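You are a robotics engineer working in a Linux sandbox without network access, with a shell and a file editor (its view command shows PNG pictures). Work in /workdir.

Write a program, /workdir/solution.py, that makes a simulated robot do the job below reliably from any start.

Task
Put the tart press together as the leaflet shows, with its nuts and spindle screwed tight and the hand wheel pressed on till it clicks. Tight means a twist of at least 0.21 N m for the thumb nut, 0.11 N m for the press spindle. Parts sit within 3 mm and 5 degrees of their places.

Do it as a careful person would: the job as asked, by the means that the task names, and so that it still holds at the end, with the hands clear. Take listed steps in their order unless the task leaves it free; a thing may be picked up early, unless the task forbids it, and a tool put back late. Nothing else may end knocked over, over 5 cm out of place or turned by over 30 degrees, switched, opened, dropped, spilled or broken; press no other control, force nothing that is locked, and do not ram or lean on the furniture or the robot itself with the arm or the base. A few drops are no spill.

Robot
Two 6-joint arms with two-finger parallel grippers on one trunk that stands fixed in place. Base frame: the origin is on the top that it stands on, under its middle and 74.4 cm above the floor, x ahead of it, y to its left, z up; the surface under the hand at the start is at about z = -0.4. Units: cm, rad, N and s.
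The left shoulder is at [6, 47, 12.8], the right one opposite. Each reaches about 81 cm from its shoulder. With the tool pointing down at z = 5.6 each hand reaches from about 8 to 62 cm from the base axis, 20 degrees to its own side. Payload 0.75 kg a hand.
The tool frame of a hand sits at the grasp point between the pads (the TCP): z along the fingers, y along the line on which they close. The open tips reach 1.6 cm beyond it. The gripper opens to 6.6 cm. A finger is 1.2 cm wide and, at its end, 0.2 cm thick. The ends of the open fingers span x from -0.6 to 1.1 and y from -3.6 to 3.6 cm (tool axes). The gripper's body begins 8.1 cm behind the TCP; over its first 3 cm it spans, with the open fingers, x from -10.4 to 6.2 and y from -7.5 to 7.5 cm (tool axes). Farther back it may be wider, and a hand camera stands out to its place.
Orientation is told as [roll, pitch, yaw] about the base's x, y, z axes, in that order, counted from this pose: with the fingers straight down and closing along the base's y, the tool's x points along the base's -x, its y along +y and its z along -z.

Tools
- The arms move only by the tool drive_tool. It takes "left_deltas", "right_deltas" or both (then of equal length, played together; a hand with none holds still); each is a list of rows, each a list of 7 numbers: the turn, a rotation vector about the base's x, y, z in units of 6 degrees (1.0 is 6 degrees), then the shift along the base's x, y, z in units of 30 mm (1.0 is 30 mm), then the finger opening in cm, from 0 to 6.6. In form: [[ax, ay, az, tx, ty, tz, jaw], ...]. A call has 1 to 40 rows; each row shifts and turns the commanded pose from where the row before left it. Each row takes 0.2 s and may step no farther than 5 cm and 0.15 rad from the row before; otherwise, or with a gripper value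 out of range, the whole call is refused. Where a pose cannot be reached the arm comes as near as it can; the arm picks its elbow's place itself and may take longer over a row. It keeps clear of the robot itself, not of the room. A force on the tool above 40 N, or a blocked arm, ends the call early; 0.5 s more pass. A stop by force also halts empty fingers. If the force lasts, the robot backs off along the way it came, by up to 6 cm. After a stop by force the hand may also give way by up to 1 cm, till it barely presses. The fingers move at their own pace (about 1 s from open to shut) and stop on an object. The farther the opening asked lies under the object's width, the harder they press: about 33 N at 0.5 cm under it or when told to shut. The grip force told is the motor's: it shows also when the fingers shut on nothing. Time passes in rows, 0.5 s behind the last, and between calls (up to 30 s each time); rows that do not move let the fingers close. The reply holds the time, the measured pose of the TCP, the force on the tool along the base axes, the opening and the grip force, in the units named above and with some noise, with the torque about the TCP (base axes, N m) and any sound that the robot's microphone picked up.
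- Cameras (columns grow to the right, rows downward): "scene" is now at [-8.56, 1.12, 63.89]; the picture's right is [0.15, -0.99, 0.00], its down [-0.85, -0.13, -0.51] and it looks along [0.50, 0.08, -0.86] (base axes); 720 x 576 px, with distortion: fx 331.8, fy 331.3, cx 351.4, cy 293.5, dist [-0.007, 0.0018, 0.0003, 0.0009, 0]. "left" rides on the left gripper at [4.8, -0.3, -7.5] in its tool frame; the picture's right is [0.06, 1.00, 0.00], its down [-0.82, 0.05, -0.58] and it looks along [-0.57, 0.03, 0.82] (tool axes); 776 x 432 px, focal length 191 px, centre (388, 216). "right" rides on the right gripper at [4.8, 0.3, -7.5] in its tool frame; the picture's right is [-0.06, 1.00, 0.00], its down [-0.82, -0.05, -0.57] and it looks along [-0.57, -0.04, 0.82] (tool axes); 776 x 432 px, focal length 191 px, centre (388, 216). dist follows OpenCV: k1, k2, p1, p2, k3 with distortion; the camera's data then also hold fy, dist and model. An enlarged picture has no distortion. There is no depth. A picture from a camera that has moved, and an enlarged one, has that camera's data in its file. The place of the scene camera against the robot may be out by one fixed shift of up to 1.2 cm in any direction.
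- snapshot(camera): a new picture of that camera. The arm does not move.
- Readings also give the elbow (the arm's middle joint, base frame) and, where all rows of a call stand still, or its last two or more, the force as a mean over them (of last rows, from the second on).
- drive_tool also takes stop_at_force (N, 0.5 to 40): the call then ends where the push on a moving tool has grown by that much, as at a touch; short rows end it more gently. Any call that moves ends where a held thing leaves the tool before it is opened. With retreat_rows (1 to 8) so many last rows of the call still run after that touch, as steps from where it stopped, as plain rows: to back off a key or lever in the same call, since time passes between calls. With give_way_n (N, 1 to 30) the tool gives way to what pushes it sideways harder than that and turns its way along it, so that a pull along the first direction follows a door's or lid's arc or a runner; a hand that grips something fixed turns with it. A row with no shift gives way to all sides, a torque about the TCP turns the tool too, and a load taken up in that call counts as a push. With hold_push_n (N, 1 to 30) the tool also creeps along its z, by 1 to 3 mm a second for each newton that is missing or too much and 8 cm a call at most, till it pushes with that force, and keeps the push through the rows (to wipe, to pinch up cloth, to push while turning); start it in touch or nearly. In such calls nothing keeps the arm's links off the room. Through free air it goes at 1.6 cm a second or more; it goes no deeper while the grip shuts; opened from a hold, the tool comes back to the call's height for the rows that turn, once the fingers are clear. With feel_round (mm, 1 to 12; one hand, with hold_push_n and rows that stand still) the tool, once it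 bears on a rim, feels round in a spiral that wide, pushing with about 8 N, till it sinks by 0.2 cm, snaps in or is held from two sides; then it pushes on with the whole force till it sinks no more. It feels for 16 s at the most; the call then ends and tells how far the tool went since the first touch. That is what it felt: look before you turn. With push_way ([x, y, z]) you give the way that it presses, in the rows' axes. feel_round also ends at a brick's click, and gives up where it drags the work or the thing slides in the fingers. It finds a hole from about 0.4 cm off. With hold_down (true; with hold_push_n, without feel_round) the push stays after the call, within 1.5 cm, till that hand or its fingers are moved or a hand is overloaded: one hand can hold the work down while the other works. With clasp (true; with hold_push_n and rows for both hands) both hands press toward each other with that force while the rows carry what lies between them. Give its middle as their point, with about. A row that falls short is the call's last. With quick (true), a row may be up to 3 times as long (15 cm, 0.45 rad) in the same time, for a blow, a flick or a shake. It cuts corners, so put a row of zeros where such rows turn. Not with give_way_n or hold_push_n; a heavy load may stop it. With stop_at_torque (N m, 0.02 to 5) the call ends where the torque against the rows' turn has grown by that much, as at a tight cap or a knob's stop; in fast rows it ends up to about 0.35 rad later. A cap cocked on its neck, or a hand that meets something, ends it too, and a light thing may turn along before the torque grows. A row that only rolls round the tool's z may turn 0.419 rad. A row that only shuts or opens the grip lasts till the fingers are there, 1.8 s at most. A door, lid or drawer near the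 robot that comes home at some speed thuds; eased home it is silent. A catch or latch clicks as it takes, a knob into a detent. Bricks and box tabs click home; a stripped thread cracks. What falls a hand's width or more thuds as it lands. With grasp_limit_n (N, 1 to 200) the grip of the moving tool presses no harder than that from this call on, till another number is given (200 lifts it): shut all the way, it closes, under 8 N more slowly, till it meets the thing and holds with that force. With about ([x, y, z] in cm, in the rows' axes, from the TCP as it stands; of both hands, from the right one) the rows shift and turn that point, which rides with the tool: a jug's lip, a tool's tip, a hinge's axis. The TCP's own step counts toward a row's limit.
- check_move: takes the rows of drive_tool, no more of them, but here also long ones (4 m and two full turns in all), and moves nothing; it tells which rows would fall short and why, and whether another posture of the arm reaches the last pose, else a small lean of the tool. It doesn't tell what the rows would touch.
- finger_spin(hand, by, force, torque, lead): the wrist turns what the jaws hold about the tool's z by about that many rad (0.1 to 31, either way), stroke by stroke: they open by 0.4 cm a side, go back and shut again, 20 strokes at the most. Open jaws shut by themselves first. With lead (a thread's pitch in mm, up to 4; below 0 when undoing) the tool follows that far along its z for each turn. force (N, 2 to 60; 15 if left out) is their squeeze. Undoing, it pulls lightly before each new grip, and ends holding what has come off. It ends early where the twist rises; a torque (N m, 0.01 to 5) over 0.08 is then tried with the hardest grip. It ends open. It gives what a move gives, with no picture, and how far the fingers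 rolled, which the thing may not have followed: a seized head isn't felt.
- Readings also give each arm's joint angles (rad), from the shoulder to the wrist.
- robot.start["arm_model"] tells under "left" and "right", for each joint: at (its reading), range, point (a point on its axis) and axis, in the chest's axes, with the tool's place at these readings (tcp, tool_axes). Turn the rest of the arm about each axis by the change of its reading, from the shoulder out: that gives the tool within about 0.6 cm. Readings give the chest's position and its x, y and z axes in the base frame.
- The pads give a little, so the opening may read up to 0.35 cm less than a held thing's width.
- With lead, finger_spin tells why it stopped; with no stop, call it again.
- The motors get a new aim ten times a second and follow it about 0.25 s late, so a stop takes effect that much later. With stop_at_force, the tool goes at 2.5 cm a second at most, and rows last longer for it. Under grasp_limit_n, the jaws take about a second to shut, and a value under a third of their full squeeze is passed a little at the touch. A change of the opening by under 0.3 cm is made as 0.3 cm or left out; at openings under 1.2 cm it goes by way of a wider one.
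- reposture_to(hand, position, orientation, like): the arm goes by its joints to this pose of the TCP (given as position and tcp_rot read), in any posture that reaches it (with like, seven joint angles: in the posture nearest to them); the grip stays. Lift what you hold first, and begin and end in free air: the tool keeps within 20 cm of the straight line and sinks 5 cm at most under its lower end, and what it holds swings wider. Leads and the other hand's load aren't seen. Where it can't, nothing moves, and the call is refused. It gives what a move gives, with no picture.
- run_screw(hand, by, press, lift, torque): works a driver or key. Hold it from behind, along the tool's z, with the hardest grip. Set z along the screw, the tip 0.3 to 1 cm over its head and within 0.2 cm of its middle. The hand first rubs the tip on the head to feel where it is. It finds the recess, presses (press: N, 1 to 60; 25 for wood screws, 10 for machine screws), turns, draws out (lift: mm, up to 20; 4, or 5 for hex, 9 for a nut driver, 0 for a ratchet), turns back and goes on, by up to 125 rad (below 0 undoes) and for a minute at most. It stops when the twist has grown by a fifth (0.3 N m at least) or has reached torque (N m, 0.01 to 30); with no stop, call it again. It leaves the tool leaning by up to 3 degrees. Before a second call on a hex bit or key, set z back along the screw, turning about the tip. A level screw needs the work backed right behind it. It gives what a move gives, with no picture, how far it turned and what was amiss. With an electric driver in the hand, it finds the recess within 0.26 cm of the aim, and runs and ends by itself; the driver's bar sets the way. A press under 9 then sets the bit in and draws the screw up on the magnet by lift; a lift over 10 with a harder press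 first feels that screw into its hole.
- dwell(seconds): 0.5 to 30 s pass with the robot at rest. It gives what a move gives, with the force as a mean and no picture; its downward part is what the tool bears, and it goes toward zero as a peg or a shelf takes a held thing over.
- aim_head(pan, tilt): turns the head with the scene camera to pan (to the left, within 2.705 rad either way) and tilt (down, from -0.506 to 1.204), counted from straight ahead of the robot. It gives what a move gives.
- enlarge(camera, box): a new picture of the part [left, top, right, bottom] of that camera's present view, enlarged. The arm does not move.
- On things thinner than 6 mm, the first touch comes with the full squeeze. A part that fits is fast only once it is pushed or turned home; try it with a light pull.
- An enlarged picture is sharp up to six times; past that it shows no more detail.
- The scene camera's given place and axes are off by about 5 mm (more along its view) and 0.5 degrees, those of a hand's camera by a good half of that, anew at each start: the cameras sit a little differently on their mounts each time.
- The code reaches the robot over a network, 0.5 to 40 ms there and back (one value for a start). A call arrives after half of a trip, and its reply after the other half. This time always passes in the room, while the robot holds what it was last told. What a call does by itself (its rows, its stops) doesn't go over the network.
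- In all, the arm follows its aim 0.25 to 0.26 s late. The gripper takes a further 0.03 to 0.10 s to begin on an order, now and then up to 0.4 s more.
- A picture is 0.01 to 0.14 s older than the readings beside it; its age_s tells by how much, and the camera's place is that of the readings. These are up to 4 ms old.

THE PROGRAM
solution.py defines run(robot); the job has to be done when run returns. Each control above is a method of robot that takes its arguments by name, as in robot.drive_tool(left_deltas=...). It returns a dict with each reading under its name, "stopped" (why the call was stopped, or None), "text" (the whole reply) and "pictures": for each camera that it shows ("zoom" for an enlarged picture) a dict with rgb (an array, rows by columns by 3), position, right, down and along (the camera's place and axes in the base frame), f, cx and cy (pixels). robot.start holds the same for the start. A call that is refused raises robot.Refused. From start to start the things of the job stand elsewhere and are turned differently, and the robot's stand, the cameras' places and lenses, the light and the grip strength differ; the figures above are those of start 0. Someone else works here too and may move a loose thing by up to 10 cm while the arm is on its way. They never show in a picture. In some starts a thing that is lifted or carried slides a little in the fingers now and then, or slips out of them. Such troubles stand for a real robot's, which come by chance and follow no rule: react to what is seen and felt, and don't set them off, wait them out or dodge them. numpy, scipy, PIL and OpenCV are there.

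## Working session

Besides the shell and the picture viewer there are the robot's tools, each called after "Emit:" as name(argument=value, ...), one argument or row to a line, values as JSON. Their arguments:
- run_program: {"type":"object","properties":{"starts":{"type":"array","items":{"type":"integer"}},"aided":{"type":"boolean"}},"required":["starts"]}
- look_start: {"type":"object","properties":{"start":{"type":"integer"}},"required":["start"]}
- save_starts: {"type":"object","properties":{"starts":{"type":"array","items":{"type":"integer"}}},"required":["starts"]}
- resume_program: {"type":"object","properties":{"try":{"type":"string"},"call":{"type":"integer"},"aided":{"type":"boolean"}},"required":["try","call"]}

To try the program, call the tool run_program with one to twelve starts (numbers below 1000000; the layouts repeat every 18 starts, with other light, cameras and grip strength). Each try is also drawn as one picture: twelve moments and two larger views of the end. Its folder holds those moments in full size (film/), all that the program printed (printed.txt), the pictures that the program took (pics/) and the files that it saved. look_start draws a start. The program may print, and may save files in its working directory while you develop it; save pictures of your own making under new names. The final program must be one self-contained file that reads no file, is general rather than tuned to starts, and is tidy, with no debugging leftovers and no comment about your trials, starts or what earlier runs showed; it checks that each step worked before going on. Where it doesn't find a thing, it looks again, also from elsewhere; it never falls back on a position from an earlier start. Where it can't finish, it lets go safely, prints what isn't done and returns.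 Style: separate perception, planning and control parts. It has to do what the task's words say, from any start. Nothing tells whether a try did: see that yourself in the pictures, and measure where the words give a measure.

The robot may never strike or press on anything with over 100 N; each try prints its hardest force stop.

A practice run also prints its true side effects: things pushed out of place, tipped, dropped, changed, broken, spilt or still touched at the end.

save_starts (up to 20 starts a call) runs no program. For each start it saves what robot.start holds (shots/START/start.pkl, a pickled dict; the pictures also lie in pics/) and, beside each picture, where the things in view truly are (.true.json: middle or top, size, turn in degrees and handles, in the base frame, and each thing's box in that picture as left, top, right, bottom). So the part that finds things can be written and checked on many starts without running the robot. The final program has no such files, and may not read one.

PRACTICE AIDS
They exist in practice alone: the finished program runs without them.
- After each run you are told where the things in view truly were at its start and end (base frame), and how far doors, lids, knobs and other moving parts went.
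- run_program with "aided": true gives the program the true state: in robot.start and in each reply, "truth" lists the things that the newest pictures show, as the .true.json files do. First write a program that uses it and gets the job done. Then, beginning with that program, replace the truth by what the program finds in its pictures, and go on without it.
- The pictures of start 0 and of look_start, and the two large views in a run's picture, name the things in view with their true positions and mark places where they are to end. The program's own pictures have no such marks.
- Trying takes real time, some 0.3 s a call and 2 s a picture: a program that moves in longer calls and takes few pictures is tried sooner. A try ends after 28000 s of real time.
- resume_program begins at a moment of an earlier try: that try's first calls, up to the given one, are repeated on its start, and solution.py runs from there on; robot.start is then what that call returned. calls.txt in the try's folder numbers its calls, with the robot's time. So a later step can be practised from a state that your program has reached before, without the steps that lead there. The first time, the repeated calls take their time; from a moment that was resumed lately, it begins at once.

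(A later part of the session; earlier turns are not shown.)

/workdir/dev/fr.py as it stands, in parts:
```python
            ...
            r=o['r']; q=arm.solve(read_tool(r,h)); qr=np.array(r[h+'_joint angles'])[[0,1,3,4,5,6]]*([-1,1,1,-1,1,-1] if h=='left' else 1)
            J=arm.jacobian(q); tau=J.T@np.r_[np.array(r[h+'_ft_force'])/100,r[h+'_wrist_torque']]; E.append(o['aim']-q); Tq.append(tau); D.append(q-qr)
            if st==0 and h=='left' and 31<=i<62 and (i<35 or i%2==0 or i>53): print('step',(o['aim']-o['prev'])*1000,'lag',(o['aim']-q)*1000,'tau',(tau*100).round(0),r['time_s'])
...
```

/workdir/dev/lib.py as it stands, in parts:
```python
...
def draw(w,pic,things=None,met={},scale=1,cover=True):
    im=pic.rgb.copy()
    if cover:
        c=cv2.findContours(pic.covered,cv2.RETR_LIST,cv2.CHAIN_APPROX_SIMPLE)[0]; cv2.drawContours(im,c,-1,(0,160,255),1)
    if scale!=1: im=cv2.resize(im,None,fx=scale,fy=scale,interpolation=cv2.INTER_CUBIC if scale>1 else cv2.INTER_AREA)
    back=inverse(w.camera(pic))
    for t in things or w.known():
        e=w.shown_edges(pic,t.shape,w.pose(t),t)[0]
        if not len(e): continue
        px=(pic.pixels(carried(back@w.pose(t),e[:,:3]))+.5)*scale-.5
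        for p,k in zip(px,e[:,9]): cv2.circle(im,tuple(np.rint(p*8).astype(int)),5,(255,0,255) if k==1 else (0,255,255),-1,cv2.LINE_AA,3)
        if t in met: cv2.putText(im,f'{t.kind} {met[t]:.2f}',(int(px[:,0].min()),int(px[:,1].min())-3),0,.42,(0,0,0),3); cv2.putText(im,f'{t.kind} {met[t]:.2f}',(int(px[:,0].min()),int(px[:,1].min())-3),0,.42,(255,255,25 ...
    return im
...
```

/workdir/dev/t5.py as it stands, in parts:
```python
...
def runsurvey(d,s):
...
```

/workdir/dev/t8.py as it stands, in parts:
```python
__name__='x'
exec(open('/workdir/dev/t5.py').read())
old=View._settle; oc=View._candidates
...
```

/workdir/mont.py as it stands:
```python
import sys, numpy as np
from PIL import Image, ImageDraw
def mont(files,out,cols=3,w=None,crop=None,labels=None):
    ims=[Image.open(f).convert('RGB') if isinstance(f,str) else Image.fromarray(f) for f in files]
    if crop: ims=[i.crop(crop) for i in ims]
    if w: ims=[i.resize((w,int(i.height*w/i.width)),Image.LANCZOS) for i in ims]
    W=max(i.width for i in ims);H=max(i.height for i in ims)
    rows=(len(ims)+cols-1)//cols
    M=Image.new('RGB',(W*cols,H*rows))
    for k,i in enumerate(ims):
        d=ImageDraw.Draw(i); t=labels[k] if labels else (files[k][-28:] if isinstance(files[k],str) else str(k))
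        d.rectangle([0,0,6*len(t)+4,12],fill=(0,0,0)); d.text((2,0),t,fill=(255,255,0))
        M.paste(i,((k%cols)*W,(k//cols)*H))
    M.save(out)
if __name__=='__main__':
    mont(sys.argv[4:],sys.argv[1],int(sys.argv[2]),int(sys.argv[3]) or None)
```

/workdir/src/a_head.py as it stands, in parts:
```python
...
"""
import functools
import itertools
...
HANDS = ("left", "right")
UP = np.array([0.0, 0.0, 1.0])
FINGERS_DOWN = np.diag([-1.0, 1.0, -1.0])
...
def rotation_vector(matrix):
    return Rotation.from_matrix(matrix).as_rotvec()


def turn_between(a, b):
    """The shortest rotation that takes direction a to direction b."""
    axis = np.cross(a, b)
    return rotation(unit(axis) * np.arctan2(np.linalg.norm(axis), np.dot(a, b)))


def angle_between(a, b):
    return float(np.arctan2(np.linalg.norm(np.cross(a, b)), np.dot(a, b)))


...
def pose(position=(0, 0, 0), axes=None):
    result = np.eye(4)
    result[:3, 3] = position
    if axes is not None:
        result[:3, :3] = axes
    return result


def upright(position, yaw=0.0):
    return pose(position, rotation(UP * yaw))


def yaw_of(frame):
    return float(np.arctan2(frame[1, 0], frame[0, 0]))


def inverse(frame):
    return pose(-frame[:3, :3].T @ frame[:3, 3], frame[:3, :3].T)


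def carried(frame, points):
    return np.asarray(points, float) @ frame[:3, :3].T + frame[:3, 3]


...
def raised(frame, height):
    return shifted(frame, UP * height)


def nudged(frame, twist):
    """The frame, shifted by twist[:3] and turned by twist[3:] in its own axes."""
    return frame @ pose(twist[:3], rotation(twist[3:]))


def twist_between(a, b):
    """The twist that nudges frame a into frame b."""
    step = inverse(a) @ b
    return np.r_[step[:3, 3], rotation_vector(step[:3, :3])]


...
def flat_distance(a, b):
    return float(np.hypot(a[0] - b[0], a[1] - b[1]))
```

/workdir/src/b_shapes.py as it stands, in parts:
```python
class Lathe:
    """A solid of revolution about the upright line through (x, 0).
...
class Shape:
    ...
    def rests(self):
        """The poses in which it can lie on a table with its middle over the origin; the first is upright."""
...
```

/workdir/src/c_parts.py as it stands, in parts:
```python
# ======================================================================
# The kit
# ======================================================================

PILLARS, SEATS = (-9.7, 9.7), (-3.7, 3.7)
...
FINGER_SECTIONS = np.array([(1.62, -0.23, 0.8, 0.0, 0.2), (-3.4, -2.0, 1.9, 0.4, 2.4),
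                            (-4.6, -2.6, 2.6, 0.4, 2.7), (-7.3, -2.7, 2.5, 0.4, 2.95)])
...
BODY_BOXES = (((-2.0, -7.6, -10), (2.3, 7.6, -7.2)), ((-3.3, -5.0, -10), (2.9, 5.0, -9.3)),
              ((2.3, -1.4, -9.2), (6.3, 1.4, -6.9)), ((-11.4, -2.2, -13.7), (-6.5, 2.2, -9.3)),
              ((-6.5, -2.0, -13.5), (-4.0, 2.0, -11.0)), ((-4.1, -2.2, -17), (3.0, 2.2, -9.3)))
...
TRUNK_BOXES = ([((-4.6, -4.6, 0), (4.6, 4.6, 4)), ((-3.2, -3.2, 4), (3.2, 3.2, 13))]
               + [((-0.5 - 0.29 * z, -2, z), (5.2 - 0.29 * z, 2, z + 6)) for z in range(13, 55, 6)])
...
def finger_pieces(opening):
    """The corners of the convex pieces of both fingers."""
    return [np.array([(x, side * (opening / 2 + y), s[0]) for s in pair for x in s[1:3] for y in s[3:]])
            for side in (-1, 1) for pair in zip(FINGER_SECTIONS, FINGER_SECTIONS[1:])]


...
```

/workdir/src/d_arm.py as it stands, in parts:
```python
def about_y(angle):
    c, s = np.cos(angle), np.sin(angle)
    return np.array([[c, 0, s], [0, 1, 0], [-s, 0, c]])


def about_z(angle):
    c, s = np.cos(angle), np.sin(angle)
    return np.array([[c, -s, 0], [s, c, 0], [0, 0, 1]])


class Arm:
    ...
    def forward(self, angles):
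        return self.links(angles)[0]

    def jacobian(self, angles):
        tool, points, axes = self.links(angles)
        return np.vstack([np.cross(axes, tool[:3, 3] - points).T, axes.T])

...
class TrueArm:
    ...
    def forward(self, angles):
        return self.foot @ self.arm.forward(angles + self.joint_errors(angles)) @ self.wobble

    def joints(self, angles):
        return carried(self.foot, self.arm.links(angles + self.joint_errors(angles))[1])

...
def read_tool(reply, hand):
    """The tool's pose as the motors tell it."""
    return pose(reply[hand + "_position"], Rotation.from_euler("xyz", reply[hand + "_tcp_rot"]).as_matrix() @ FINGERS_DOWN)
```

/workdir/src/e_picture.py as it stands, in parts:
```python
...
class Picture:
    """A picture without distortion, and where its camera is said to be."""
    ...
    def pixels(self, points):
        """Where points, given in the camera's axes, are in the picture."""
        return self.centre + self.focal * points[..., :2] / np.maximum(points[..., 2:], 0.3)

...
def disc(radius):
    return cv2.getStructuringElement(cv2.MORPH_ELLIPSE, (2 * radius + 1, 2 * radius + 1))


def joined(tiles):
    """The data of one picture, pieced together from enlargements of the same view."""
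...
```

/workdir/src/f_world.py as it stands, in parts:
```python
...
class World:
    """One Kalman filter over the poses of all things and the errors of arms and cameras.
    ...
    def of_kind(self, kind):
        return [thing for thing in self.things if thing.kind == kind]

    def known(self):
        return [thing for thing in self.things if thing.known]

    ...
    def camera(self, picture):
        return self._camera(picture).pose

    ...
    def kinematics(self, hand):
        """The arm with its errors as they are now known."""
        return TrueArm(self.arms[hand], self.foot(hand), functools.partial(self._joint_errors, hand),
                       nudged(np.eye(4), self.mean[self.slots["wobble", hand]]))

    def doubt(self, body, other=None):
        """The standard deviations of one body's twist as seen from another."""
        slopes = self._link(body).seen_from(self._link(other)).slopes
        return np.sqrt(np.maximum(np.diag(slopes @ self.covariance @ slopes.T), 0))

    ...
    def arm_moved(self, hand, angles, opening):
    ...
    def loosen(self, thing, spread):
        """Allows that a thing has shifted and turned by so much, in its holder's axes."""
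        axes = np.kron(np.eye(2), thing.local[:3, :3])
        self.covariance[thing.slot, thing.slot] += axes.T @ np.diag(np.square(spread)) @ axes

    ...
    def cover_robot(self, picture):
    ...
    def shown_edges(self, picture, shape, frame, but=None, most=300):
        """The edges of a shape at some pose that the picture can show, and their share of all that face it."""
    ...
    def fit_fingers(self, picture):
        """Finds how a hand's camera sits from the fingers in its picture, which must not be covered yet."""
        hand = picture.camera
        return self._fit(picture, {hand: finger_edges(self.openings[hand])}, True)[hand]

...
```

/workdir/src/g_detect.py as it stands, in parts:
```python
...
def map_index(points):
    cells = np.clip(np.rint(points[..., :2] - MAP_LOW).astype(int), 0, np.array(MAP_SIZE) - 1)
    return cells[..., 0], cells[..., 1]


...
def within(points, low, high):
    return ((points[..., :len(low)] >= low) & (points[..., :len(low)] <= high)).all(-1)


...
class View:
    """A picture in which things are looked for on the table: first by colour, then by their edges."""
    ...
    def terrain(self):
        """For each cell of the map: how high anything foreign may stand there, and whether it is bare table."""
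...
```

```bash
cd /workdir
python - <<'E'
s=open('/workdir/src/c_parts.py').read()
s=s.replace('''

# ======================================================================
# The robot's build''','''
# Where a part is gripped: its width there, the height of that place, how far the fingertips go past it, the squeeze.
Grip = collections.namedtuple("Grip", "width height depth force")
GRIPS = {"peg": Grip(1.88, 1.25, 0.45, 20), "die": Grip(5.6, 1.6, 0.8, 25), "tin": Grip(5.32, 2.0, 0.75, 6),
         "spring": Grip(2.8, 6.2, 0.7, 15), "plate": Grip(5.62, 0.7, 0.5, 200), "bush": Grip(2.9, 1.75, 0.45, 20),
         "punch": Grip(5.2, 4.05, 0.5, 25), "bar": Grip(2.81, 0.7, 0.5, 25), "bridge": Grip(3.61, 0.85, 0.6, 200),
         "nut": Grip(2.92, 1.0, 0.6, 20), "spindle": Grip(2.78, 5.1, 0.7, 200), "wheel": Grip(5.52, 2.0, 0.7, 25),
         "base": Grip(5.52, 2.55, 0.3, 200)}
SCREWED = ("nut", "spindle")


# ======================================================================
# The robot's build''')
open('/workdir/src/c_parts.py','w').write(s)
s=open('/workdir/src/a_head.py').read()
s=s.replace("import functools","import collections\nimport functools")
s=s.replace('''

# ======================================================================
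# Geometry''','''

class Setback(Exception):
    """A step has not worked."""


# ======================================================================
# Geometry''')
open('/workdir/src/a_head.py','w').write(s)
E
cat > src/h_plan.py <<'E'
# ======================================================================
# Planning
# ======================================================================

# A thing's place; from what height above it the thing comes straight down; how far above it the fingers let go.
Goal = collections.namedtuple("Goal", "pose rise gap")
Choice = collections.namedtuple("Choice", "cost hand tool")
NO_CHOICE = Choice(np.inf, None, None)


def cheapest(choices):
    return min(choices, key=lambda choice: choice.cost, default=NO_CHOICE)


def box_points(low, high, spacing):
    return np.array(list(itertools.product(*[np.linspace(a, b, 2 + int((b - a) / spacing)) for a, b in zip(low, high)])))


def box_gaps(beyond):
    """Signed distances from a box, given how far points lie beyond its sides."""
    return np.linalg.norm(np.maximum(beyond, 0), axis=-1) + np.minimum(beyond.max(-1), 0)


def body_gap(points):
    boxes = np.array(BODY_BOXES)[:, :, None]
    return box_gaps(np.maximum(boxes[:, 0] - points, points - boxes[:, 1])).min(initial=np.inf)


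def finger_gap(points, narrowest, widest):
    x, y, z = points.T
    back, front, inner, outer = (np.interp(-z, -FINGER_SECTIONS[:, 0], column) for column in FINGER_SECTIONS.T[1:])
    beyond = [np.maximum(back - x, x - front), np.maximum(narrowest / 2 + inner - abs(y), abs(y) - widest / 2 - outer),
              np.maximum(z - FINGER_SECTIONS[0, 0], FINGER_SECTIONS[-1, 0] - z)]
    return box_gaps(np.stack(beyond, 1)).min(initial=np.inf)


class Room:
    """What one arm has to keep clear of, and the ways that it can take."""

    HULL = np.concatenate([box_points(*box, 4.0) for box in BODY_BOXES])
    TRUNK = np.concatenate([box_points(*box, 1.5) for box in TRUNK_BOXES])
    PEDESTAL = Lathe([(7.0, 0), (7.0, 9), (5.5, 16), (0, 16)]).skin(1.5)
    LEAST_BEND = 0.3

    def __init__(self, world, heights, hand, ignored=()):
        self.hand, self.arm, self.heights = hand, world.kinematics(hand), heights
        self.points = np.concatenate(
            [carried(world.pose(thing), thing.shape.skin) for thing in world.known()
             if thing not in ignored and thing.holder not in HANDS]
            + [self.TRUNK] + [self.PEDESTAL + arm.shoulder * (1, 1, 0) for arm in world.arms.values()])
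        self.tree = cKDTree(self.points)
        self.wide_heights = cv2.dilate(heights, disc(3))
        self.limits = world.arms[hand].limits + (0.06, -0.06)
        self.limits[2, 0], self.limits[4, 0] = world.arms[hand].kink + self.LEAST_BEND, 0.3
        self.limits[3] = (-2.2, 2.2)

    def solve(self, tool, margin=0.0):
        angles = self.arm.solve(tool)
        if angles is not None and within(angles, self.limits[:, 0] + margin, self.limits[:, 1] - margin):
            return angles
        return None

    def hand_gap(self, tool, narrowest, widest):
        points = carried(inverse(tool), self.points)
        points = points[within(points, (-14, -10, -19), (9, 10, 4))]
        hull, tips = carried(tool, self.HULL), carried(tool, np.concatenate(finger_pieces(widest)))
        return min(body_gap(points) - 0.2, finger_gap(points, narrowest, widest),
                   (hull[:, 2] - self.heights[map_index(hull)]).min() - 0.6,
                   (tips[:, 2] - self.heights[map_index(tips)]).min() * 10, 2.0)

    def arm_gap(self, angles):
        shoulder, _, elbow, wrist = self.arm.joints(angles)[:4]
        line = np.concatenate([np.linspace((shoulder + elbow) / 2, elbow, 5), np.linspace(elbow, wrist, 11)])
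        return min(self.tree.query(line, distance_upper_bound=8)[0].min() - 3.8,
                   (line[:, 2] - self.wide_heights[map_index(line)]).min() - 3.5,
                   body_gap(carried(inverse(self.arm.forward(angles)), line[:-3])) - 2.6, 2.0)

    def load_gap(self, frame, shape):
        points = carried(frame, shape.skin[::4])
        return min(self.tree.query(points, distance_upper_bound=3)[0].min() - 0.3,
                   (points[:, 2] - self.heights[map_index(points)]).min())

    def cost(self, tool, rise, narrowest, widest):
        """How awkward it is to come straight down to a pose of the tool; infinite if that cannot be done."""
        ends = [self.solve(tool, 0.04), self.solve(raised(tool, rise), 0.02)]
        if ends[0] is None or ends[1] is None or np.abs(ends[0] - ends[1]).max() > 1.2:
            return np.inf
        gap = self.hand_gap(tool, narrowest, widest)
        if gap < 0.08 or min(self.arm_gap(angles) for angles in ends) < 0.3:
            return np.inf
        margins = np.minimum(np.min(ends, 0) - self.limits[:, 0], self.limits[:, 1] - np.max(ends, 0))
        return (0.3 / self.hand_gap(raised(tool, 1.0), narrowest, widest).clip(0.08) + 0.02 / gap
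                + (0.05 / (margins + 0.03)).sum() + 0.1 * abs(ends[0][3]) + 0.03 * abs(ends[0][5]))

    def line(self, start, end):
        """Angles along a straight line between two poses of the tool, as far as it can be followed."""
        twist = twist_between(start, end)
        count = 1 + int(np.linalg.norm(twist * (1, 1, 1, 20, 20, 20)))
        steps = (self.solve(nudged(start, twist * (i + 1) / count), -0.05) for i in range(count))
        return list(itertools.takewhile(lambda angles: angles is not None, steps))

    def posture(self, bearing, reach, height, yaw=0.0, tilt=0.0):
        """A pose of the tool, told from the shoulder."""
        place = self.arm.shoulder * (1, 1, 0) + about_z(bearing) @ (reach, 0, height)
        return pose(place, about_z(bearing) @ about_y(-tilt) @ about_z(yaw) @ FINGERS_DOWN)

    def route(self, start, end, opening, load=None):
        """A free way between two sets of angles, as the corners of straight lines in the joints."""
        def gap_at(angles):
            tool = self.arm.forward(angles)
            return min(self.hand_gap(tool, opening, opening), self.arm_gap(angles) + 1.0,
                       self.load_gap(tool @ load.local, load.shape) if load else np.inf)

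        def ways_out(angles):
            tool = self.arm.forward(angles)
            reach = flat_distance(tool[:3, 3], self.arm.shoulder)
            lifts = [self.solve(raised(tool, height - tool[2, 3])) for height in (14, 22, 29) if height > tool[2, 3] + 1]
            hubs = [self.solve(self.posture(angles[0], hub, height))
                    for hub, height in ((np.clip(reach - 4, 22, 48), 24), (np.clip(reach - 8, 26, 42), 32), (24, 24))]
            lifts = [lift for lift in lifts if lift is not None and np.abs(lift - angles).max() < 2]
            hubs = [np.r_[hub[:5], roll] for hub in hubs if hub is not None for roll in (angles[5], 0)]
            return ([[angles]] + [[angles, stop] for stop in lifts + hubs]
                    + [[angles, lift, hub] for lift in lifts[-2:] for hub in hubs])

        @functools.lru_cache(maxsize=None)
        def is_free(a, b):
            steps = np.linspace(a, b, 3 + int(np.linalg.norm(np.subtract(a, b) * JOINT_LEVERS) / 2))
            for i in sorted(range(len(steps)), key=lambda i: i % 4):
                needed = min([1.5] + [gap - 0.1 + 0.15 * np.linalg.norm((steps[i] - at) * JOINT_LEVERS)
                                      for at, gap in end_gaps])
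                if gap_at(steps[i]) < needed:
                    return False
            return True

        end_gaps = [(angles, gap_at(angles)) for angles in (start, end)]
        routes = [np.array(out + back[::-1]) for out, back in itertools.product(ways_out(start), ways_out(end))]
        for corners in sorted(routes, key=lambda way: np.linalg.norm(np.diff(way, axis=0) * JOINT_LEVERS, axis=1).sum()):
            if all(is_free(tuple(a), tuple(b)) for a, b in zip(corners, corners[1:])):
                return list(corners[1:])
        return None


def openings(kind):
    """The opening of the fingers on a part, and as they come and go."""
    return GRIPS[kind].width, min(GRIPS[kind].width + 1.3, 6.6)


def spins(shape, frame, step):
    """The turns about its own axis after which a thing offers the same sides to level fingers."""
    if not shape.round:
        return np.array([0, np.pi])
    if abs(frame[2, 2]) < 0.9:
        return np.arctan2(frame[2, 1], frame[2, 0]) + np.array([0, np.pi])
    return np.arange(0, 2 * np.pi, step)


def grasp(kind, frame, tilt, along=0.0):
    """The tool's pose that grips a thing across its y axis, leaning by tilt about that axis."""
    grip = GRIPS[kind]
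    pad = np.array([0.0 if kind in SCREWED and tilt == 0 else 0.25, 0, FINGER_SECTIONS[0, 0] - grip.depth])
    tool = frame @ pose((along, 0, grip.height), about_y(tilt) @ FINGERS_DOWN) @ pose(-pad)
    return raised(tool, max(0.0, 0.18 - carried(tool, np.concatenate(finger_pieces(grip.width)))[:, 2].min()))


class Planner:
    """Chooses hands, grasps and stopovers that bring one thing to its goal."""

    FAIR_COST = 2.5

    def __init__(self, world, terrain, thing):
        self.thing, self.heights, self.bare = thing, *terrain
        self.rooms = {hand: Room(world, self.heights, hand, [thing]) for hand in HANDS}

    def taking(self, hand, frame, tilt, along=0.0):
        kind, shape = self.thing.kind, self.thing.shape
        tools = [grasp(kind, frame @ upright((0, 0, 0), spin), tilt, along) for spin in spins(shape, frame, 0.17)]
        return cheapest(Choice(self.rooms[hand].cost(tool, PICK_RISE, *openings(kind)), hand, tool) for tool in tools)

    def placing(self, hand, held, goal):
        """The best pose of the tool in which to let go of the thing, held as it is."""
        tools = [raised(goal.pose, goal.gap) @ upright((0, 0, 0), spin) @ inverse(held)
                 for spin in spins(self.thing.shape, np.eye(4), 0.085)]
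        return cheapest(Choice(self.rooms[hand].cost(tool, goal.rise - goal.gap, *openings(self.thing.kind)), hand, tool)
                        for tool in tools if abs(tool[2, 1]) < 0.3)

    def direct(self, frame, goal, most_tilt, hands=HANDS):
        """The best grasp with which the thing goes from a pose to its goal in one move."""
        best = NO_CHOICE
        for tilt, hand in itertools.product(np.radians([0, 12, -12, 24, -24, 36, -36, 45, -45, 54, -54]), hands):
            if abs(tilt) > most_tilt or 3 * abs(tilt) + 1 > best.cost:
                break
            taking = self.taking(hand, frame, tilt)
            if taking.cost < best.cost:
                cost = taking.cost + self.placing(hand, inverse(taking.tool) @ frame, goal).cost + 3 * abs(tilt)
                best = cheapest([best, taking._replace(cost=cost)])
        return best

    def spots(self, hand, goal):
        """Free places on the table, first those that lie well for this hand and for the one nearest to the goal."""
        shoulders = [self.rooms[hand].arm.shoulder,
                     min((room.arm.shoulder for room in self.rooms.values()),
                         key=lambda shoulder: flat_distance(shoulder, goal.pose[:3, 3]))]
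        free = self.bare.copy()
        free[map_index(self.rooms[hand].points)] = False
        space = cv2.distanceTransform(free.astype(np.uint8), cv2.DIST_L2, 5)
        costs = -2.0 * np.minimum(space, self.thing.shape.radius + 5)
        for shoulder in shoulders:
            costs += np.maximum(np.abs(np.linalg.norm((MAP_CELLS - shoulder)[..., :2], axis=2) - 40) - 7, 0)
        costs[space < min(self.thing.shape.radius, 4) + 2.5] = np.inf
        for _ in range(14):
            best = np.unravel_index(np.argmin(costs), MAP_SIZE)
            if np.isfinite(costs[best]):
                yield MAP_CELLS[best]
                costs[np.linalg.norm(MAP_CELLS - MAP_CELLS[best], axis=2) < 6] = np.inf

    def stopover(self, hand, held, goal, most_tilt, rest=np.eye(4)):
        """A place on the table where a held thing can be put down and, if upright, taken on to its goal."""
        shape, room = self.thing.shape, self.rooms[hand]
        standing = rest[2, 2] > 0.99
        yaws = [0.0] if shape.round and standing else np.arange(0, np.pi * (2 - standing), np.pi / 6)
        for spot, yaw in itertools.product(self.spots(hand, goal), yaws):
            stop = Goal(upright(spot, yaw) @ rest, PICK_RISE, 0.0)
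            skin = carried(stop.pose, shape.skin)
            if (self.bare[map_index(skin)].all() and room.tree.query(skin, distance_upper_bound=2)[0].min() > 1.5
                    and self.placing(hand, held, stop._replace(gap=0.2)).cost < np.inf
                    and (not standing or most_tilt is None or self.direct(stop.pose, goal, most_tilt).cost < np.inf)):
                return stop
        return None

    def indirect(self, frame, goal, most_tilt):
        """A grasp and a stopover that bring the thing nearer to its goal, or nearer to upright."""
        shape = self.thing.shape
        lean = angle_between(frame[:3, 2], UP)
        tilts = np.radians(np.arange(-180, 180, 9))
        alongs = (0.0,) if shape.round else (0.0, -2.0, 2.0, -4.0, 4.0)
        takings = [(choice.cost + 2 * max(abs(tilt), abs(abs(tilt) - lean)) + 0.5 * abs(along), choice)
                   for tilt, along, hand in itertools.product(tilts[np.abs(np.abs(tilts) - lean) < 1.1], alongs, HANDS)
                   for choice in [self.taking(hand, frame, tilt, along)] if choice.cost < np.inf]
        takings = [choice for _, choice in sorted(takings, key=lambda entry: entry[0])]
        for rest in shape.rests:
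            goal_lean = angle_between(rest[:3, 2], UP)
            fitting = [taking for taking in takings
                       if abs(angle_between(-taking.tool[:3, 2], frame[:3, 2]) - goal_lean) < 1.1]
            for taking in fitting[:6] if goal_lean < max(lean - 0.8, 0.1) else []:
                stop = self.stopover(taking.hand, inverse(taking.tool) @ frame, goal, most_tilt, rest)
                if stop:
                    return taking, stop
        return NO_CHOICE, None


E
python - <<'E'
s=open('/workdir/src/h_plan.py').read()
s=s.replace('''NO_CHOICE = Choice(np.inf, None, None)
''','''NO_CHOICE = Choice(np.inf, None, None)
PICK_RISE = 3.5
JOINT_LEVERS = np.array([45, 45, 35, 20, 20, 10])
''').replace("self.hand_gap(raised(tool, 1.0), narrowest, widest).clip(0.08)","max(self.hand_gap(raised(tool, 1.0), narrowest, widest), 0.08)")
open('/workdir/src/h_plan.py','w').write(s)
E
cat > src/i_control.py <<'E'
# ======================================================================
# Control
# ======================================================================

class Hand:
    """Drives one arm.  Its joints stick, so each is aimed past its goal by its dead band."""

    DEAD_BAND = np.array([3, 17, 7, 3, 5, 3]) * 1e-3
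    SUBSETS = np.array(list(itertools.product((False, True), repeat=6)))[1:]

    def __init__(self, robot, world, name):
        self.robot, self.world, self.name, self.arm = robot, world, name, world.arms[name]
        self.aim, self.jaw = self.angles.copy(), min(self.opening, 6.6)
        self.reply = robot.start

    @property
    def angles(self):
        return self.world.angles[self.name]

    @property
    def opening(self):
        return self.world.openings[self.name]

    @property
    def tool(self):
        return self.world.pose(self.name)

    @property
    def load(self):
        return next((thing for thing in self.world.known() if thing.holder == self.name), None)

    def call(self, control, **arguments):
        self.reply = getattr(self.robot, control)(**arguments)
        for hand in HANDS:
            angles = self.world.arms[hand].solve(read_tool(self.reply, hand))
            if angles is not None:
                self.world.arm_moved(hand, angles, self.reply[hand + "_grip_width"])
        return self.reply

    def send(self, aims, **options):
        """Plays a row for each set of angles.  Tells why it was stopped, if it was."""
        rows, tools = [], [self.arm.forward(aim) for aim in [self.aim, *aims]]
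        for a, b in zip(tools, tools[1:]):
            turn, shift = rotation_vector(b[:3, :3] @ a[:3, :3].T), (b - a)[:3, 3]
            parts = 1 + int(max(np.linalg.norm(turn) / 0.148, np.linalg.norm(shift) / 4.95))
            rows += [[*map(float, np.r_[turn / np.radians(6), shift / 3] / parts), float(self.jaw)]] * parts
        self.aim = np.array(aims[-1])
        for first in range(0, len(rows), 40):
            stopped = self.call("drive_tool", **{self.name + "_deltas": rows[first:first + 40]}, **options)["stopped"]
            if stopped:
                self.aim = self.angles.copy()
                return stopped
        return None

    def follow(self, corners, pace=1.0, free=True, **options):
        """Goes through sets of angles.  In free air, where the joints end up shows where their aim truly is."""
        start = self.angles
        corners = np.array([start, *corners])
        dense = np.concatenate([np.linspace(a, b, 2 + int(np.abs(b - a).max() / 0.05))[1:]
                                for a, b in zip(corners, corners[1:])])
        dense = np.vstack([start, dense])
        tools = [self.arm.forward(angles) for angles in dense]
        twists = np.array([twist_between(a, b) for a, b in zip(tools, tools[1:])])
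        lengths = np.max([np.linalg.norm(twists[:, :3], axis=1) / 4.2, np.linalg.norm(twists[:, 3:], axis=1) / 0.135,
                          np.abs(np.diff(dense, axis=0)).max(1) / 0.16], 0) / pace
        clock = np.r_[0, np.cumsum(lengths + 1e-9)]
        count = int(np.ceil(clock[-1] + min(clock[-1], 1.6)))
        speeds = np.minimum(1, np.minimum(0.5 + 0.5 * np.arange(count), 0.25 + 0.4 * np.arange(count)[::-1]))
        times = np.cumsum(speeds) / speeds.sum() * clock[-1]
        aims, lead, last = [], self.aim - start, start
        for angles in np.array([np.interp(times, clock, column) for column in dense.T]).T:
            moving = np.abs(angles - last) > 3e-4
            lead, last = np.where(moving, self.DEAD_BAND * np.sign(angles - last), lead), np.where(moving, angles, last)
            aims.append(angles + lead)
        stopped = self.send(aims + aims[-1:], **options)
        if stopped and not options:
            raise Setback(f"the {self.name} arm was stopped: {stopped}")
        if free and not stopped:
            off = np.abs((self.angles - corners[-1]) * JOINT_LEVERS).max()
            if off > 3.0:
                raise Setback(f"the {self.name} arm ended {off:.0f} cm off")
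            slid = (np.abs(self.angles - start) > 1e-3) & (np.abs(lead) == self.DEAD_BAND)
            self.aim = self.angles + np.where(slid, lead, np.clip(self.aim - self.angles, -self.DEAD_BAND, self.DEAD_BAND))
        return stopped

    def miss(self, goal, point):
        """How far a point of the tool is from where a goal puts it, and the turn that is left."""
        tool = self.tool
        return np.r_[carried(goal, point) - carried(tool, point), rotation_vector(goal[:3, :3] @ tool[:3, :3].T)]

    def settle(self, goal, point, tolerance, tries=6):
        """Trims the pose in free air, each time with those joints that promise the least error."""
        for _ in range(tries):
            miss = self.miss(goal, point) / tolerance
            if np.abs(miss).max() < 1:
                return True
            slopes = self.arm.jacobian(self.angles)
            slopes[:3] += np.cross(slopes[3:].T, self.tool[:3, :3] @ point).T
            slopes /= tolerance[:, None]
            steps = np.array([np.linalg.solve((slopes * used).T @ (slopes * used) + 300 * np.eye(6), miss @ slopes * used)
                              for used in self.SUBSETS])
            slack = np.abs(self.DEAD_BAND * np.sign(steps) - (self.aim - self.angles))
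            scatter = self.SUBSETS * (5e-4 + 0.1 * slack) * np.linalg.norm(slopes, axis=0)
            self.follow([self.angles + steps[np.argmin(((miss - steps @ slopes.T) ** 2 + scatter ** 2).sum(1))]])
        return bool(np.abs(self.miss(goal, point) / tolerance).max() < 1.5)

    def set_jaw(self, opening, force=200):
        """Moves the fingers, and takes the strain off the joints."""
        self.jaw = opening
        if np.abs((self.aim - self.angles) / self.DEAD_BAND).max() > 1.01:
            self.send([self.angles], grasp_limit_n=force)
        self.send([self.aim] * 2, grasp_limit_n=force)


E
python - <<'E'
exec(open('/workdir/dev/lib.py').read())
w=World(start(0)); print(w.arms['left'].limits.T, w.arms['right'].limits.T)
E
```

```text
[[-3.05 -1.82  0.03 -3.05 -1.83 -3.05]
 [ 3.05  1.22  3.11  3.05  2.2   3.05]] [[-3.05 -1.82  0.03 -3.05 -1.83 -3.05]
 [ 3.05  1.22  3.11  3.05  2.2   3.05]]
```

```bash
cd /workdir && cat > src/j_task.py <<'E'
# ======================================================================
# Looking and moving about
# ======================================================================

class Worker:
    """Moves the hands about the table and keeps the world's estimate up to date."""

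    HEAD = {"pan": 0.3, "tilt": 1.02}
    REST_BEARINGS = {"left": -2.45, "right": 2.45}
    STAGES = (("leaflet",), ("base",), ("peg", "die", "spring", "plate", "bush", "punch", "bar", "bridge", "nut", "wheel"),
              ("tin", "block"), ("spindle",))

    def __init__(self, robot):
        self.robot, self.world = robot, World(robot.start)
        self.hands = {name: Hand(robot, self.world, name) for name in HANDS}
        self.terrain = np.zeros(MAP_SIZE), np.zeros(MAP_SIZE, bool)

    # ---- moving

    def room(self, hand, ignored=()):
        return Room(self.world, self.terrain[0], hand.name, ignored)

    def rest_angles(self, hand):
        room = self.room(hand)
        return room.solve(room.posture(self.REST_BEARINGS[hand.name], 30, 23))

    def park(self, hand):
        if np.abs(hand.angles - self.rest_angles(hand)).max() > 0.3:
            self.go(hand, self.rest_angles(hand))

    def go(self, hand, angles):
        corners = None if angles is None else self.room(hand).route(hand.angles, angles, hand.opening, hand.load)
        if corners is None:
            raise Setback(f"no free way for the {hand.name} arm")
        hand.follow(corners, 0.75 if hand.load else 1.0)

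    def travel(self, hand, tool):
        for other in self.hands.values():
            if other is not hand:
                self.park(other)
        self.go(hand, self.room(hand).solve(tool, -0.04))

    def glide(self, hand, tool, free=True):
        corners = self.room(hand).line(hand.tool, tool)
        if corners:
            hand.follow(corners, 0.3, free)

    # ---- looking

    def picture(self, hand, zoom=1.0, at=None):
        if zoom == 1:
            return Picture(hand.name, self.robot.snapshot(camera=hand.name)["pictures"][hand.name])
        whole = Picture(hand.name, self.robot.start["pictures"][hand.name])
        size = whole.size / zoom
        corner = np.clip(whole.pixels(carried(inverse(self.world.camera(whole)), at)) - size / 2, 0, whole.size - size)
        box = [int(n) for n in np.r_[corner, corner + size]]
        return Picture(hand.name, self.robot.enlarge(camera=hand.name, box=box)["pictures"]["zoom"])

    def scene_picture(self):
        whole, tiles = Picture("scene", self.robot.start["pictures"]["scene"]), []
        size = np.minimum(np.array([0.78, 0.66]) * whole.focal, whole.size * (0.343, 0.4))
        for place in itertools.product((-1.48, -0.5, 0.48), (-0.99, -0.01)):
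            corner = np.clip(whole.size / 2 + size * place, 0, whole.size - size)
            box = [int(n) for n in np.r_[corner, corner + size]]
            tiles.append(self.robot.enlarge(camera="scene", box=box)["pictures"]["zoom"])
        return Picture("scene", joined(tiles))

    def look(self, hand, focus=(), zoom=1.0, at=None):
        """Fits the things on the table, then the press, then each thing in focus.  Tells how well each was seen."""
        picture, world = self.picture(hand, zoom, at), self.world
        world.cover_robot(picture)
        others = [thing for thing in world.known() if thing not in focus and thing.holder not in HANDS]
        press = [thing for thing in others if world.base in (thing, thing.holder)]
        seen = {}
        for group in [[thing for thing in others if thing not in press], press] + [[thing] for thing in focus]:
            seen.update(world.fit(picture, group))
        return seen

    def detect(self, picture, toppled=False):
        """Looks in a picture for the things whose places aren't known."""
        def rests_of(kind):
            return SHAPES[kind].rests if toppled else SHAPES[kind].rests[:1 + (kind == "spindle")]

        self.world.cover_robot(picture)
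        view = View(self.world, picture)
        for kinds in self.STAGES:
            missing = [thing for thing in self.world.things if thing.kind in kinds and not thing.known]
            found = view.find(missing, rests_of) if missing else {}
            for thing, find in found.items():
                lying = 0.05 * (find.pose[2, 2] < 0.9)
                frame = find.pose if lying else upright(find.pose[:3, 3], yaw_of(find.pose))
                self.world.put(thing, None, frame, (10, 10, lying, lying, lying, 0.3 * (lying or not thing.shape.round)))
            self.world.fit(picture, list(found), search=False, most=len(found))
        return view

    def survey(self, toppled=False):
        for hand in self.hands.values():
            self.park(hand)
        self.terrain = self.detect(self.scene_picture(), toppled).terrain()

    def calibrate(self, hand):
        """Learns the arm's errors from a few different views of the table."""
        places = [self.world.pose(thing)[:3, 3] for thing in self.world.known()]
        way = np.median(places, 0) - hand.arm.shoulder
        for i, (bearing, *posture) in enumerate(((0, 30, 26, 0, 0), (0.25, 42, 24, 0.9, 0.1), (-0.25, 42, 24, -0.9, 0.3),
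                                                 (0, 28, 22, 0, -0.25), (0.1, 47, 23, 0.3, 0.15))):
            with contextlib.suppress(Setback):
                self.travel(hand, self.room(hand).posture(np.arctan2(way[1], way[0]) + bearing, *posture))
                picture = self.picture(hand)
                if i == 0:
                    self.world.fit_fingers(picture)
                self.world.cover_robot(picture)
                self.world.fit(picture, self.world.known(), most=14)

    def search(self, toppled=False):
        """Looks for missing things from the hands, where the head cannot see."""
        for name, bearing, reach in (("left", 1.0, 18), ("left", 0.2, 45), ("left", 1.6, 20), ("left", 0.2, 20),
                                     ("left", -0.6, 45), ("left", -1.2, 25), ("right", 0.2, 20), ("right", 0.8, 45),
                                     ("right", 1.4, 25)):
            if all(thing.known for thing in self.world.things):
                return
            hand = self.hands[name]
            with contextlib.suppress(Setback):
                self.travel(hand, self.room(hand).posture(bearing, reach, 22))
                self.look(hand)
                self.detect(self.picture(hand), toppled)

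    def get_ready(self):
        for hand in self.hands.values():
            room = self.room(hand)
            hand.follow([room.solve(room.posture(hand.angles[0], 28, 29)), self.rest_angles(hand)])
        self.robot.aim_head(**self.HEAD)
        self.survey()
        for hand in reversed(self.hands.values()):
            self.calibrate(hand)
        self.search()


# ======================================================================
# Handling parts
# ======================================================================

# A step of the leaflet: the places along the base, the height of the part's foot there, the height at which it first
# meets what guides it, and the gap from which it has to slide home by itself because the hand can go no lower.
Step = collections.namedtuple("Step", "kind places foot entry gap")
STEPS = (Step("peg", SEATS, 1.87, 2.8, 0.25), Step("die", SEATS, 2.8, 3.62, 0), Step("tin", SEATS, 4.02, 5.41, 0.3),
         Step("spring", PILLARS, 2.12, STUD_TOP, 1.0), Step("plate", (0,), 9.05, STUD_TOP, 0),
         Step("bush", PILLARS, 9.05, STUD_TOP, 0), Step("punch", SEATS, 6.73, 10.25, 0), Step("bar", (0,), 11.25, 12.23, 0),
         Step("bridge", (0,), SHOULDER_TOP, STUD_TOP, 0))


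class Fitter(Worker):
    """Takes parts and puts them in their places."""

    MOST_TILT = 0.45
    HOVER = 0.3

    def take(self, thing, choice):
        hand, world = self.hands[choice.hand], self.world
        width, wide = openings(thing.kind)
        relative = inverse(world.pose(thing)) @ choice.tool
        hand.jaw = wide
        self.travel(hand, raised(choice.tool, PICK_RISE))
        world.loosen(thing, (0.15, 0.15, 0, 0, 0, 0.02 * (not thing.shape.round)))
        if self.look(hand, [thing], 1.6, carried(world.pose(thing), thing.shape.middle)).get(thing, 0) < World.SEEN:
            thing.known = False
            raise Setback(f"the {thing.kind} isn't where it was")
        tool = world.pose(thing) @ relative
        self.glide(hand, raised(tool, 1.0))
        self.glide(hand, tool)
        hand.settle(tool, UP, np.array([0.06, 0.06, 0.08, 0.02, 0.02, 0.02]), 3)
        hand.set_jaw(0.0, GRIPS[thing.kind].force)
        if not width - 0.6 < hand.opening < width + 0.25:
            self.let_go(hand, wide)
            raise Setback(f"the fingers missed the {thing.kind}")
        held = inverse(hand.tool) @ world.pose(thing)
        held[1, 3] -= carried(held, UP * GRIPS[thing.kind].height)[1]
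        world.put(thing, hand.name, hand.tool @ held, (0.08, 0.04, 0.05, 0.02, 0.02, 0.02))
        self.glide(hand, raised(hand.tool, PICK_RISE))
        return hand

    def let_go(self, hand, opening, rise=PICK_RISE):
        hand.set_jaw(opening)
        self.glide(hand, raised(hand.tool, rise))

    def tool_for(self, hand, frame):
        """The pose of the tool that puts what it holds at a pose, with the least turn."""
        thing = hand.load
        now = self.world.pose(thing)
        if thing.shape.round:
            frame = pose(frame[:3, 3], turn_between(now[:3, 2], frame[:3, 2]) @ now[:3, :3])
        elif frame[:3, 0] @ now[:3, 0] < 0:
            frame = frame @ upright((0, 0, 0), np.pi)
        return frame @ inverse(thing.local)

    def line_up(self, hand, place, height):
        """Brings the held thing to a height over its place, and looks till it is truly there."""
        thing = hand.load
        tolerance = np.array([0.035, 0.035, 0.12, 0.012, 0.012, 0.2 if thing.shape.round else 0.004])
        self.world.loosen(thing, (0.1, 0.02, 0.1, 0.01, 0.04, 0.01))
        self.look(hand, [thing])
        self.glide(hand, raised(self.tool_for(hand, place()), height))
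        for _ in range(4):
            zoom = 2.0 if thing.shape.round else 1.2
            self.look(hand, [thing], zoom, self.world.pose(thing)[:3, 3])
            tool = raised(self.tool_for(hand, place()), height)
            close = np.abs(hand.miss(tool, thing.local[:3, 3]) / tolerance).max() < 2.5
            if hand.settle(tool, thing.local[:3, 3], tolerance) and close:
                break

    def lower(self, hand, frame, gap, firmest):
        """Lowers the held thing toward a pose, aiming at most so far past what stops it.  Tells the height left."""
        tool, past, stride = self.tool_for(hand, frame), 0.0, 0.6
        height = hand.tool[2, 3] - tool[2, 3]
        while height > gap + 0.1 and past <= firmest:
            self.glide(hand, raised(tool, max(height - stride, gap) - past), False)
            before, height = height, hand.tool[2, 3] - tool[2, 3]
            past, stride = (past + 0.3, 0.3) if before - height < 0.1 else (0.0, min(2 * (before - height), 1.5))
        if gap == 0 and height <= 0.1:
            self.glide(hand, raised(tool, -0.35), False)
        return hand.tool[2, 3] - tool[2, 3]

    def put_down(self, hand, place, goal, entry, holder):
        thing, world = hand.load, self.world
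        choice = Planner(world, self.terrain, thing).placing(hand.name, thing.local, goal._replace(gap=max(goal.gap, 0.2)))
        if choice is NO_CHOICE or choice.cost == np.inf:
            raise Setback(f"the {thing.kind} can't be put down as it is held")
        self.travel(hand, raised(choice.tool, goal.rise - max(goal.gap, 0.2)))
        self.line_up(hand, place, entry + self.HOVER)
        left = self.lower(hand, place(), goal.gap, 1.0)
        frame = raised(world.pose(thing), -goal.gap)
        world.put(thing, holder, frame, (0.1, 0.1, 0.15, 0.03, 0.03, 0.02))
        world.loosen(world.base, (0.08, 0.08, 0, 0, 0, 0.008))
        self.let_go(hand, openings(thing.kind)[1], max(goal.rise - GRIPS[thing.kind].height, PICK_RISE))
        self.look(hand, [thing], 1.6, carried(frame, thing.shape.middle))
        return left

    def fit(self, thing, step, x):
        world = self.world

        def place():
            return world.pose(world.base) @ pose((x, 0, step.foot))

        for _ in range(3):
            goal = Goal(place(), step.entry - step.foot + 1.5, step.gap)
            planner = Planner(world, self.terrain, thing)
            choice = planner.direct(world.pose(thing), goal, self.MOST_TILT)
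            if choice.cost < np.inf:
                return self.put_down(self.take(thing, choice), place, goal, step.entry - step.foot, world.base)
            choice, stop = planner.indirect(world.pose(thing), goal, self.MOST_TILT)
            if stop is None:
                raise Setback(f"no way to bring the {thing.kind} to its place")
            self.put_down(self.take(thing, choice), lambda: stop.pose, stop, 0.2, None)

    def assemble(self):
        for step in STEPS:
            for x, thing in zip(step.places, self.world.of_kind(step.kind)):
                if thing.holder is None:
                    self.fit(thing, step, x)


def run(robot):
    fitter = Fitter(robot)
    fitter.get_ready()
    fitter.assemble()
E
sed -i 's/^import collections/import collections\nimport contextlib/' src/a_head.py
cat > dev/debug.py <<'E'


# ---- development hooks
import pickle, time, traceback, os, sys
np.set_printoptions(suppress=True, linewidth=200, precision=2)
DBG = dict(n=0, t0=time.time(), t=0, pic=0)
def log(*a):
    with open('log.txt', 'a') as f: print(f"{DBG['n']}|{DBG['t']:.0f}", *a, file=f)
class Spy:
    def __init__(s, r): s.r = r; s.start = r.start; s.Refused = r.Refused
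    def __getattr__(s, name):
        def f(**k):
            DBG['n'] += 1; r = getattr(s.r, name)(**k); DBG['t'] = r.get('time_s', DBG['t'])
            if r.get('stopped') or name in ('finger_spin',) or 'sound' in r['text'] or 'hear' in r['text'] or 'hold_push_n' in k:
                log('  !', name, {a: b for a, b in k.items() if 'deltas' not in a}, r.get('stopped'), {a: b for a, b in r.items() if not a.startswith(('left_', 'right_', 'chest', 'head', 'time', 'text', 'pictures', 'truth', 'stopped'))}, r['text'].split('time_s')[0][:400])
            if 'truth' in r: DBG['truth'] = r['truth']
            return r
        return f
def draw(w, pic, met):
    im = pic.rgb.copy(); back = inverse(w.camera(pic))
    cv2.drawContours(im, cv2.findContours(pic.covered, cv2.RETR_LIST, cv2.CHAIN_APPROX_SIMPLE)[0], -1, (0, 160, 255), 1)
    for t in w.known():
        e = w.shown_edges(pic, t.shape, w.pose(t), t)[0]
        if not len(e): continue
        px = pic.pixels(carried(back @ w.pose(t), e[:, :3]))
        for p, k in zip(px, e[:, 9]): cv2.circle(im, tuple(np.rint(p * 8).astype(int)), 5, (255, 0, 255) if k == 1 else (0, 255, 255), -1, cv2.LINE_AA, 3)
        if t in met:
            for c, k in (((0, 0, 0), 3), ((255, 255, 255), 1)): cv2.putText(im, f'{t.kind} {met[t]:.2f}', (int(px[:, 0].min()), max(12, int(px[:, 1].min()) - 3)), 0, .42, c, k)
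    os.makedirs('ov', exist_ok=True); cv2.imwrite(f"ov/{DBG['n']:04d}.jpg", im[..., ::-1])
def wrap(cls, name, before=None, after=None):
    old = getattr(cls, name)
    def new(self, *a, **k):
        c = before(self, *a, **k) if before else None
        r = old(self, *a, **k)
        if after: after(self, r, c, *a, **k)
        return r
    setattr(cls, name, new)
U = np.array([10, 10, 10, 57.3, 57.3, 57.3])
def f1(v): return '[' + ' '.join(f'{x:.1f}' for x in v) + ']'
def told(T): return f1(np.r_[T[:3, 3] * 10, np.degrees(np.arcsin(T[:2, 2])), np.degrees(yaw_of(T))])
wrap(Worker, 'picture', after=lambda s, r, c, *a, **k: DBG.update(last=r))
def after_look(s, r, c, hand, focus=(), *a, **k):
    draw(s.world, DBG['last'], r); w = s.world
    log('  look', 'tool', f1(twist_between(c[0], hand.tool) * U), f"base {r.get(w.base, 0):.2f}", f1((twist_between(c[1], w.pose(w.base)) * U)[[0, 1, 5]]), *[f"{t.kind} {r.get(t, 0):.2f} {f1(twist_between(p, t.local) * U)}" for t, p in zip(focus, c[2])])
wrap(Worker, 'look', lambda s, hand, focus=(), *a, **k: (hand.tool, s.world.pose(s.world.base), [t.local for t in focus]), after_look)
def after_detect(s, r, c, pic, *a, **k):
    draw(s.world, pic, {}); log('detect', pic.camera, 'missing', [t.kind for t in s.world.things if not t.known], 'new', *[f'{t.kind}{f1(s.world.pose(t)[:2, 3])}' for t in s.world.known() if t not in c])
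wrap(Worker, 'detect', lambda s, *a, **k: s.world.known(), after_detect)
wrap(Worker, 'calibrate', after=lambda s, r, c, h: log('calibrated', h.name, np.degrees(s.world.mean[s.world.slots['offsets', h.name]]), s.world.mean[s.world.slots['mount', h.name]] * U, s.world.doubt(h.name) * U))
wrap(Hand, 'settle', lambda s, g, p, *a: (DBG['n'], s.miss(g, p)), lambda s, r, c, g, p, *a: log('  settle', DBG['n'] - c[0], f1(c[1] * U), '>', f1(s.miss(g, p) * U)))
wrap(Fitter, 'take', lambda s, t, c, *a: log('take', t.kind, c.hand, f'cost {c.cost:.1f}', told(c.tool)), lambda s, r, c, t, *a: log('  took', f'{r.opening:.2f}', r.reply[r.name + '_grip_force']))
wrap(Fitter, 'lower', lambda s, *a: DBG['n'], lambda s, r, c, h, f, *a: log('  lowered', DBG['n'] - c, f'left {r:.2f}', f1(h.miss(s.tool_for(h, f), h.load.local[:3, 3]) * U), h.reply[h.name + '_ft_force']))
wrap(Fitter, 'put_down', lambda s, h, *a: h.load, lambda s, r, c, *a: log('  put', c.kind, c.holder and 'on ' + getattr(c.holder, 'kind', 'hand'), told(c.local)))
_si = Setback.__init__
def _sinit(s, *a): _si(s, *a); log('  SETBACK', *a)
Setback.__init__ = _sinit
def save(s, *a, **k):
    w = s.world; ix = lambda h: w.things.index(h) if isinstance(h, Thing) else h
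    os.makedirs('st', exist_ok=True); log('STEP', *[getattr(x, 'kind', x) for x in a])
    pickle.dump(dict(n=DBG['n'], start=s.robot.start if not os.path.exists('st/first.pkl') else None, mean=w.mean, cov=w.covariance, angles=w.angles, openings=w.openings, things=[(ix(t.holder), t.local, t.known) for t in w.things], terrain=s.terrain, hands={n: (h.aim, h.jaw) for n, h in s.hands.items()}, done=getattr(s, 'done', None)), open(f"st/{DBG['n']}.pkl", 'wb'))
    if not os.path.exists('st/first.pkl'): os.link(f"st/{DBG['n']}.pkl", 'st/first.pkl')
def restore(robot, path):
    d = pickle.load(open(path, 'rb')); robot.start = pickle.load(open(os.path.dirname(path) + '/first.pkl', 'rb'))['start']; s = Fitter(robot); w = s.world
    w.mean, w.covariance, w.angles, w.openings, s.terrain, DBG['n'] = d['mean'], d['cov'], d['angles'], d['openings'], d['terrain'], d['n']
    if d['done'] is not None: s.done = d['done']
    for t, (h, t.local, t.known) in zip(w.things, d['things']): t.holder = w.things[h] if isinstance(h, int) else h
    for n, h in s.hands.items(): h.aim, h.jaw = d['hands'][n]
    return s
wrap(Fitter, 'fit', save)
_run = run
def run(robot):
    try:
        if RESUME: (globals().get('experiment') or Fitter.assemble)(restore(Spy(robot), RESUME))
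        else: _run(Spy(robot))
    except Exception: log(traceback.format_exc()[-900:]); print('EXC')
    log('END real', round(time.time() - DBG['t0']), 'cpu', round(time.process_time()))
E
cat > mk.sh <<'E'
#!/bin/bash
# mk.sh [state.pkl [experiment.py]] : development build ; mk.sh final : clean build
cd /workdir; cat src/*.py > solution.py
[ "$1" = final ] && exit 0
[ -n "$1" ] && echo "RESUME='/workdir/$1'" >> solution.py || echo "RESUME=None" >> solution.py
cat dev/debug.py $2 >> solution.py; python -c "import ast;ast.parse(open('/workdir/solution.py').read())"
E
chmod +x mk.sh
cat > dev/p1.py <<'E'
__name__='x'
exec(open('/workdir/dev/t5.py').read())
for d in sorted(glob.glob(sys.argv[1])):
    s=int(d.split('start')[-1]); w,pic,v,sc=runsurvey(d,s); ter=v.terrain(); t0=time.time(); out=[]
    for st in STEPS:
        for x,t in zip(st.places,w.of_kind(st.kind)):
            goal=Goal(w.pose(w.base)@pose((x,0,st.foot)),st.entry-st.foot+1.5,st.gap)
            if t.known:
                t.local=upright(t.local[:3,3],yaw_of(t.local))
                p=Planner(w,ter,t); c=p.direct(w.pose(t),goal,.45)
                if c.cost<np.inf: out.append(f'{st.kind}:{c.hand[0]}{np.degrees(np.arccos(min(1,-c.tool[2,2]))):.0f}/{c.cost:.1f}')
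                else:
                    c,stop=p.indirect(w.pose(t),goal,.45)
                    out.append(f'{st.kind}:VIA({c.hand[0]}{np.degrees(np.arccos(min(1,-c.tool[2,2]))):.0f} {stop.pose[0,3]:.0f},{stop.pose[1,3]:.0f})' if stop else f'{st.kind}:NONE{w.pose(t)[:2,3].round()}')
            w.put(t,w.base,goal.pose,np.zeros(6))
    print('  ',f'{time.time()-t0:.0f}s',*out)
E
(python dev/p1.py 'runs/008_start1*' >/tmp/a.txt 2>&1 & python dev/p1.py 'runs/008_start[2-9]'; wait; cat /tmp/a.txt) | cut -c1-420
```

```text
Still running in the background as job /tmp/bash_jobs.1000/92583929ff0b (pid 2970).
```

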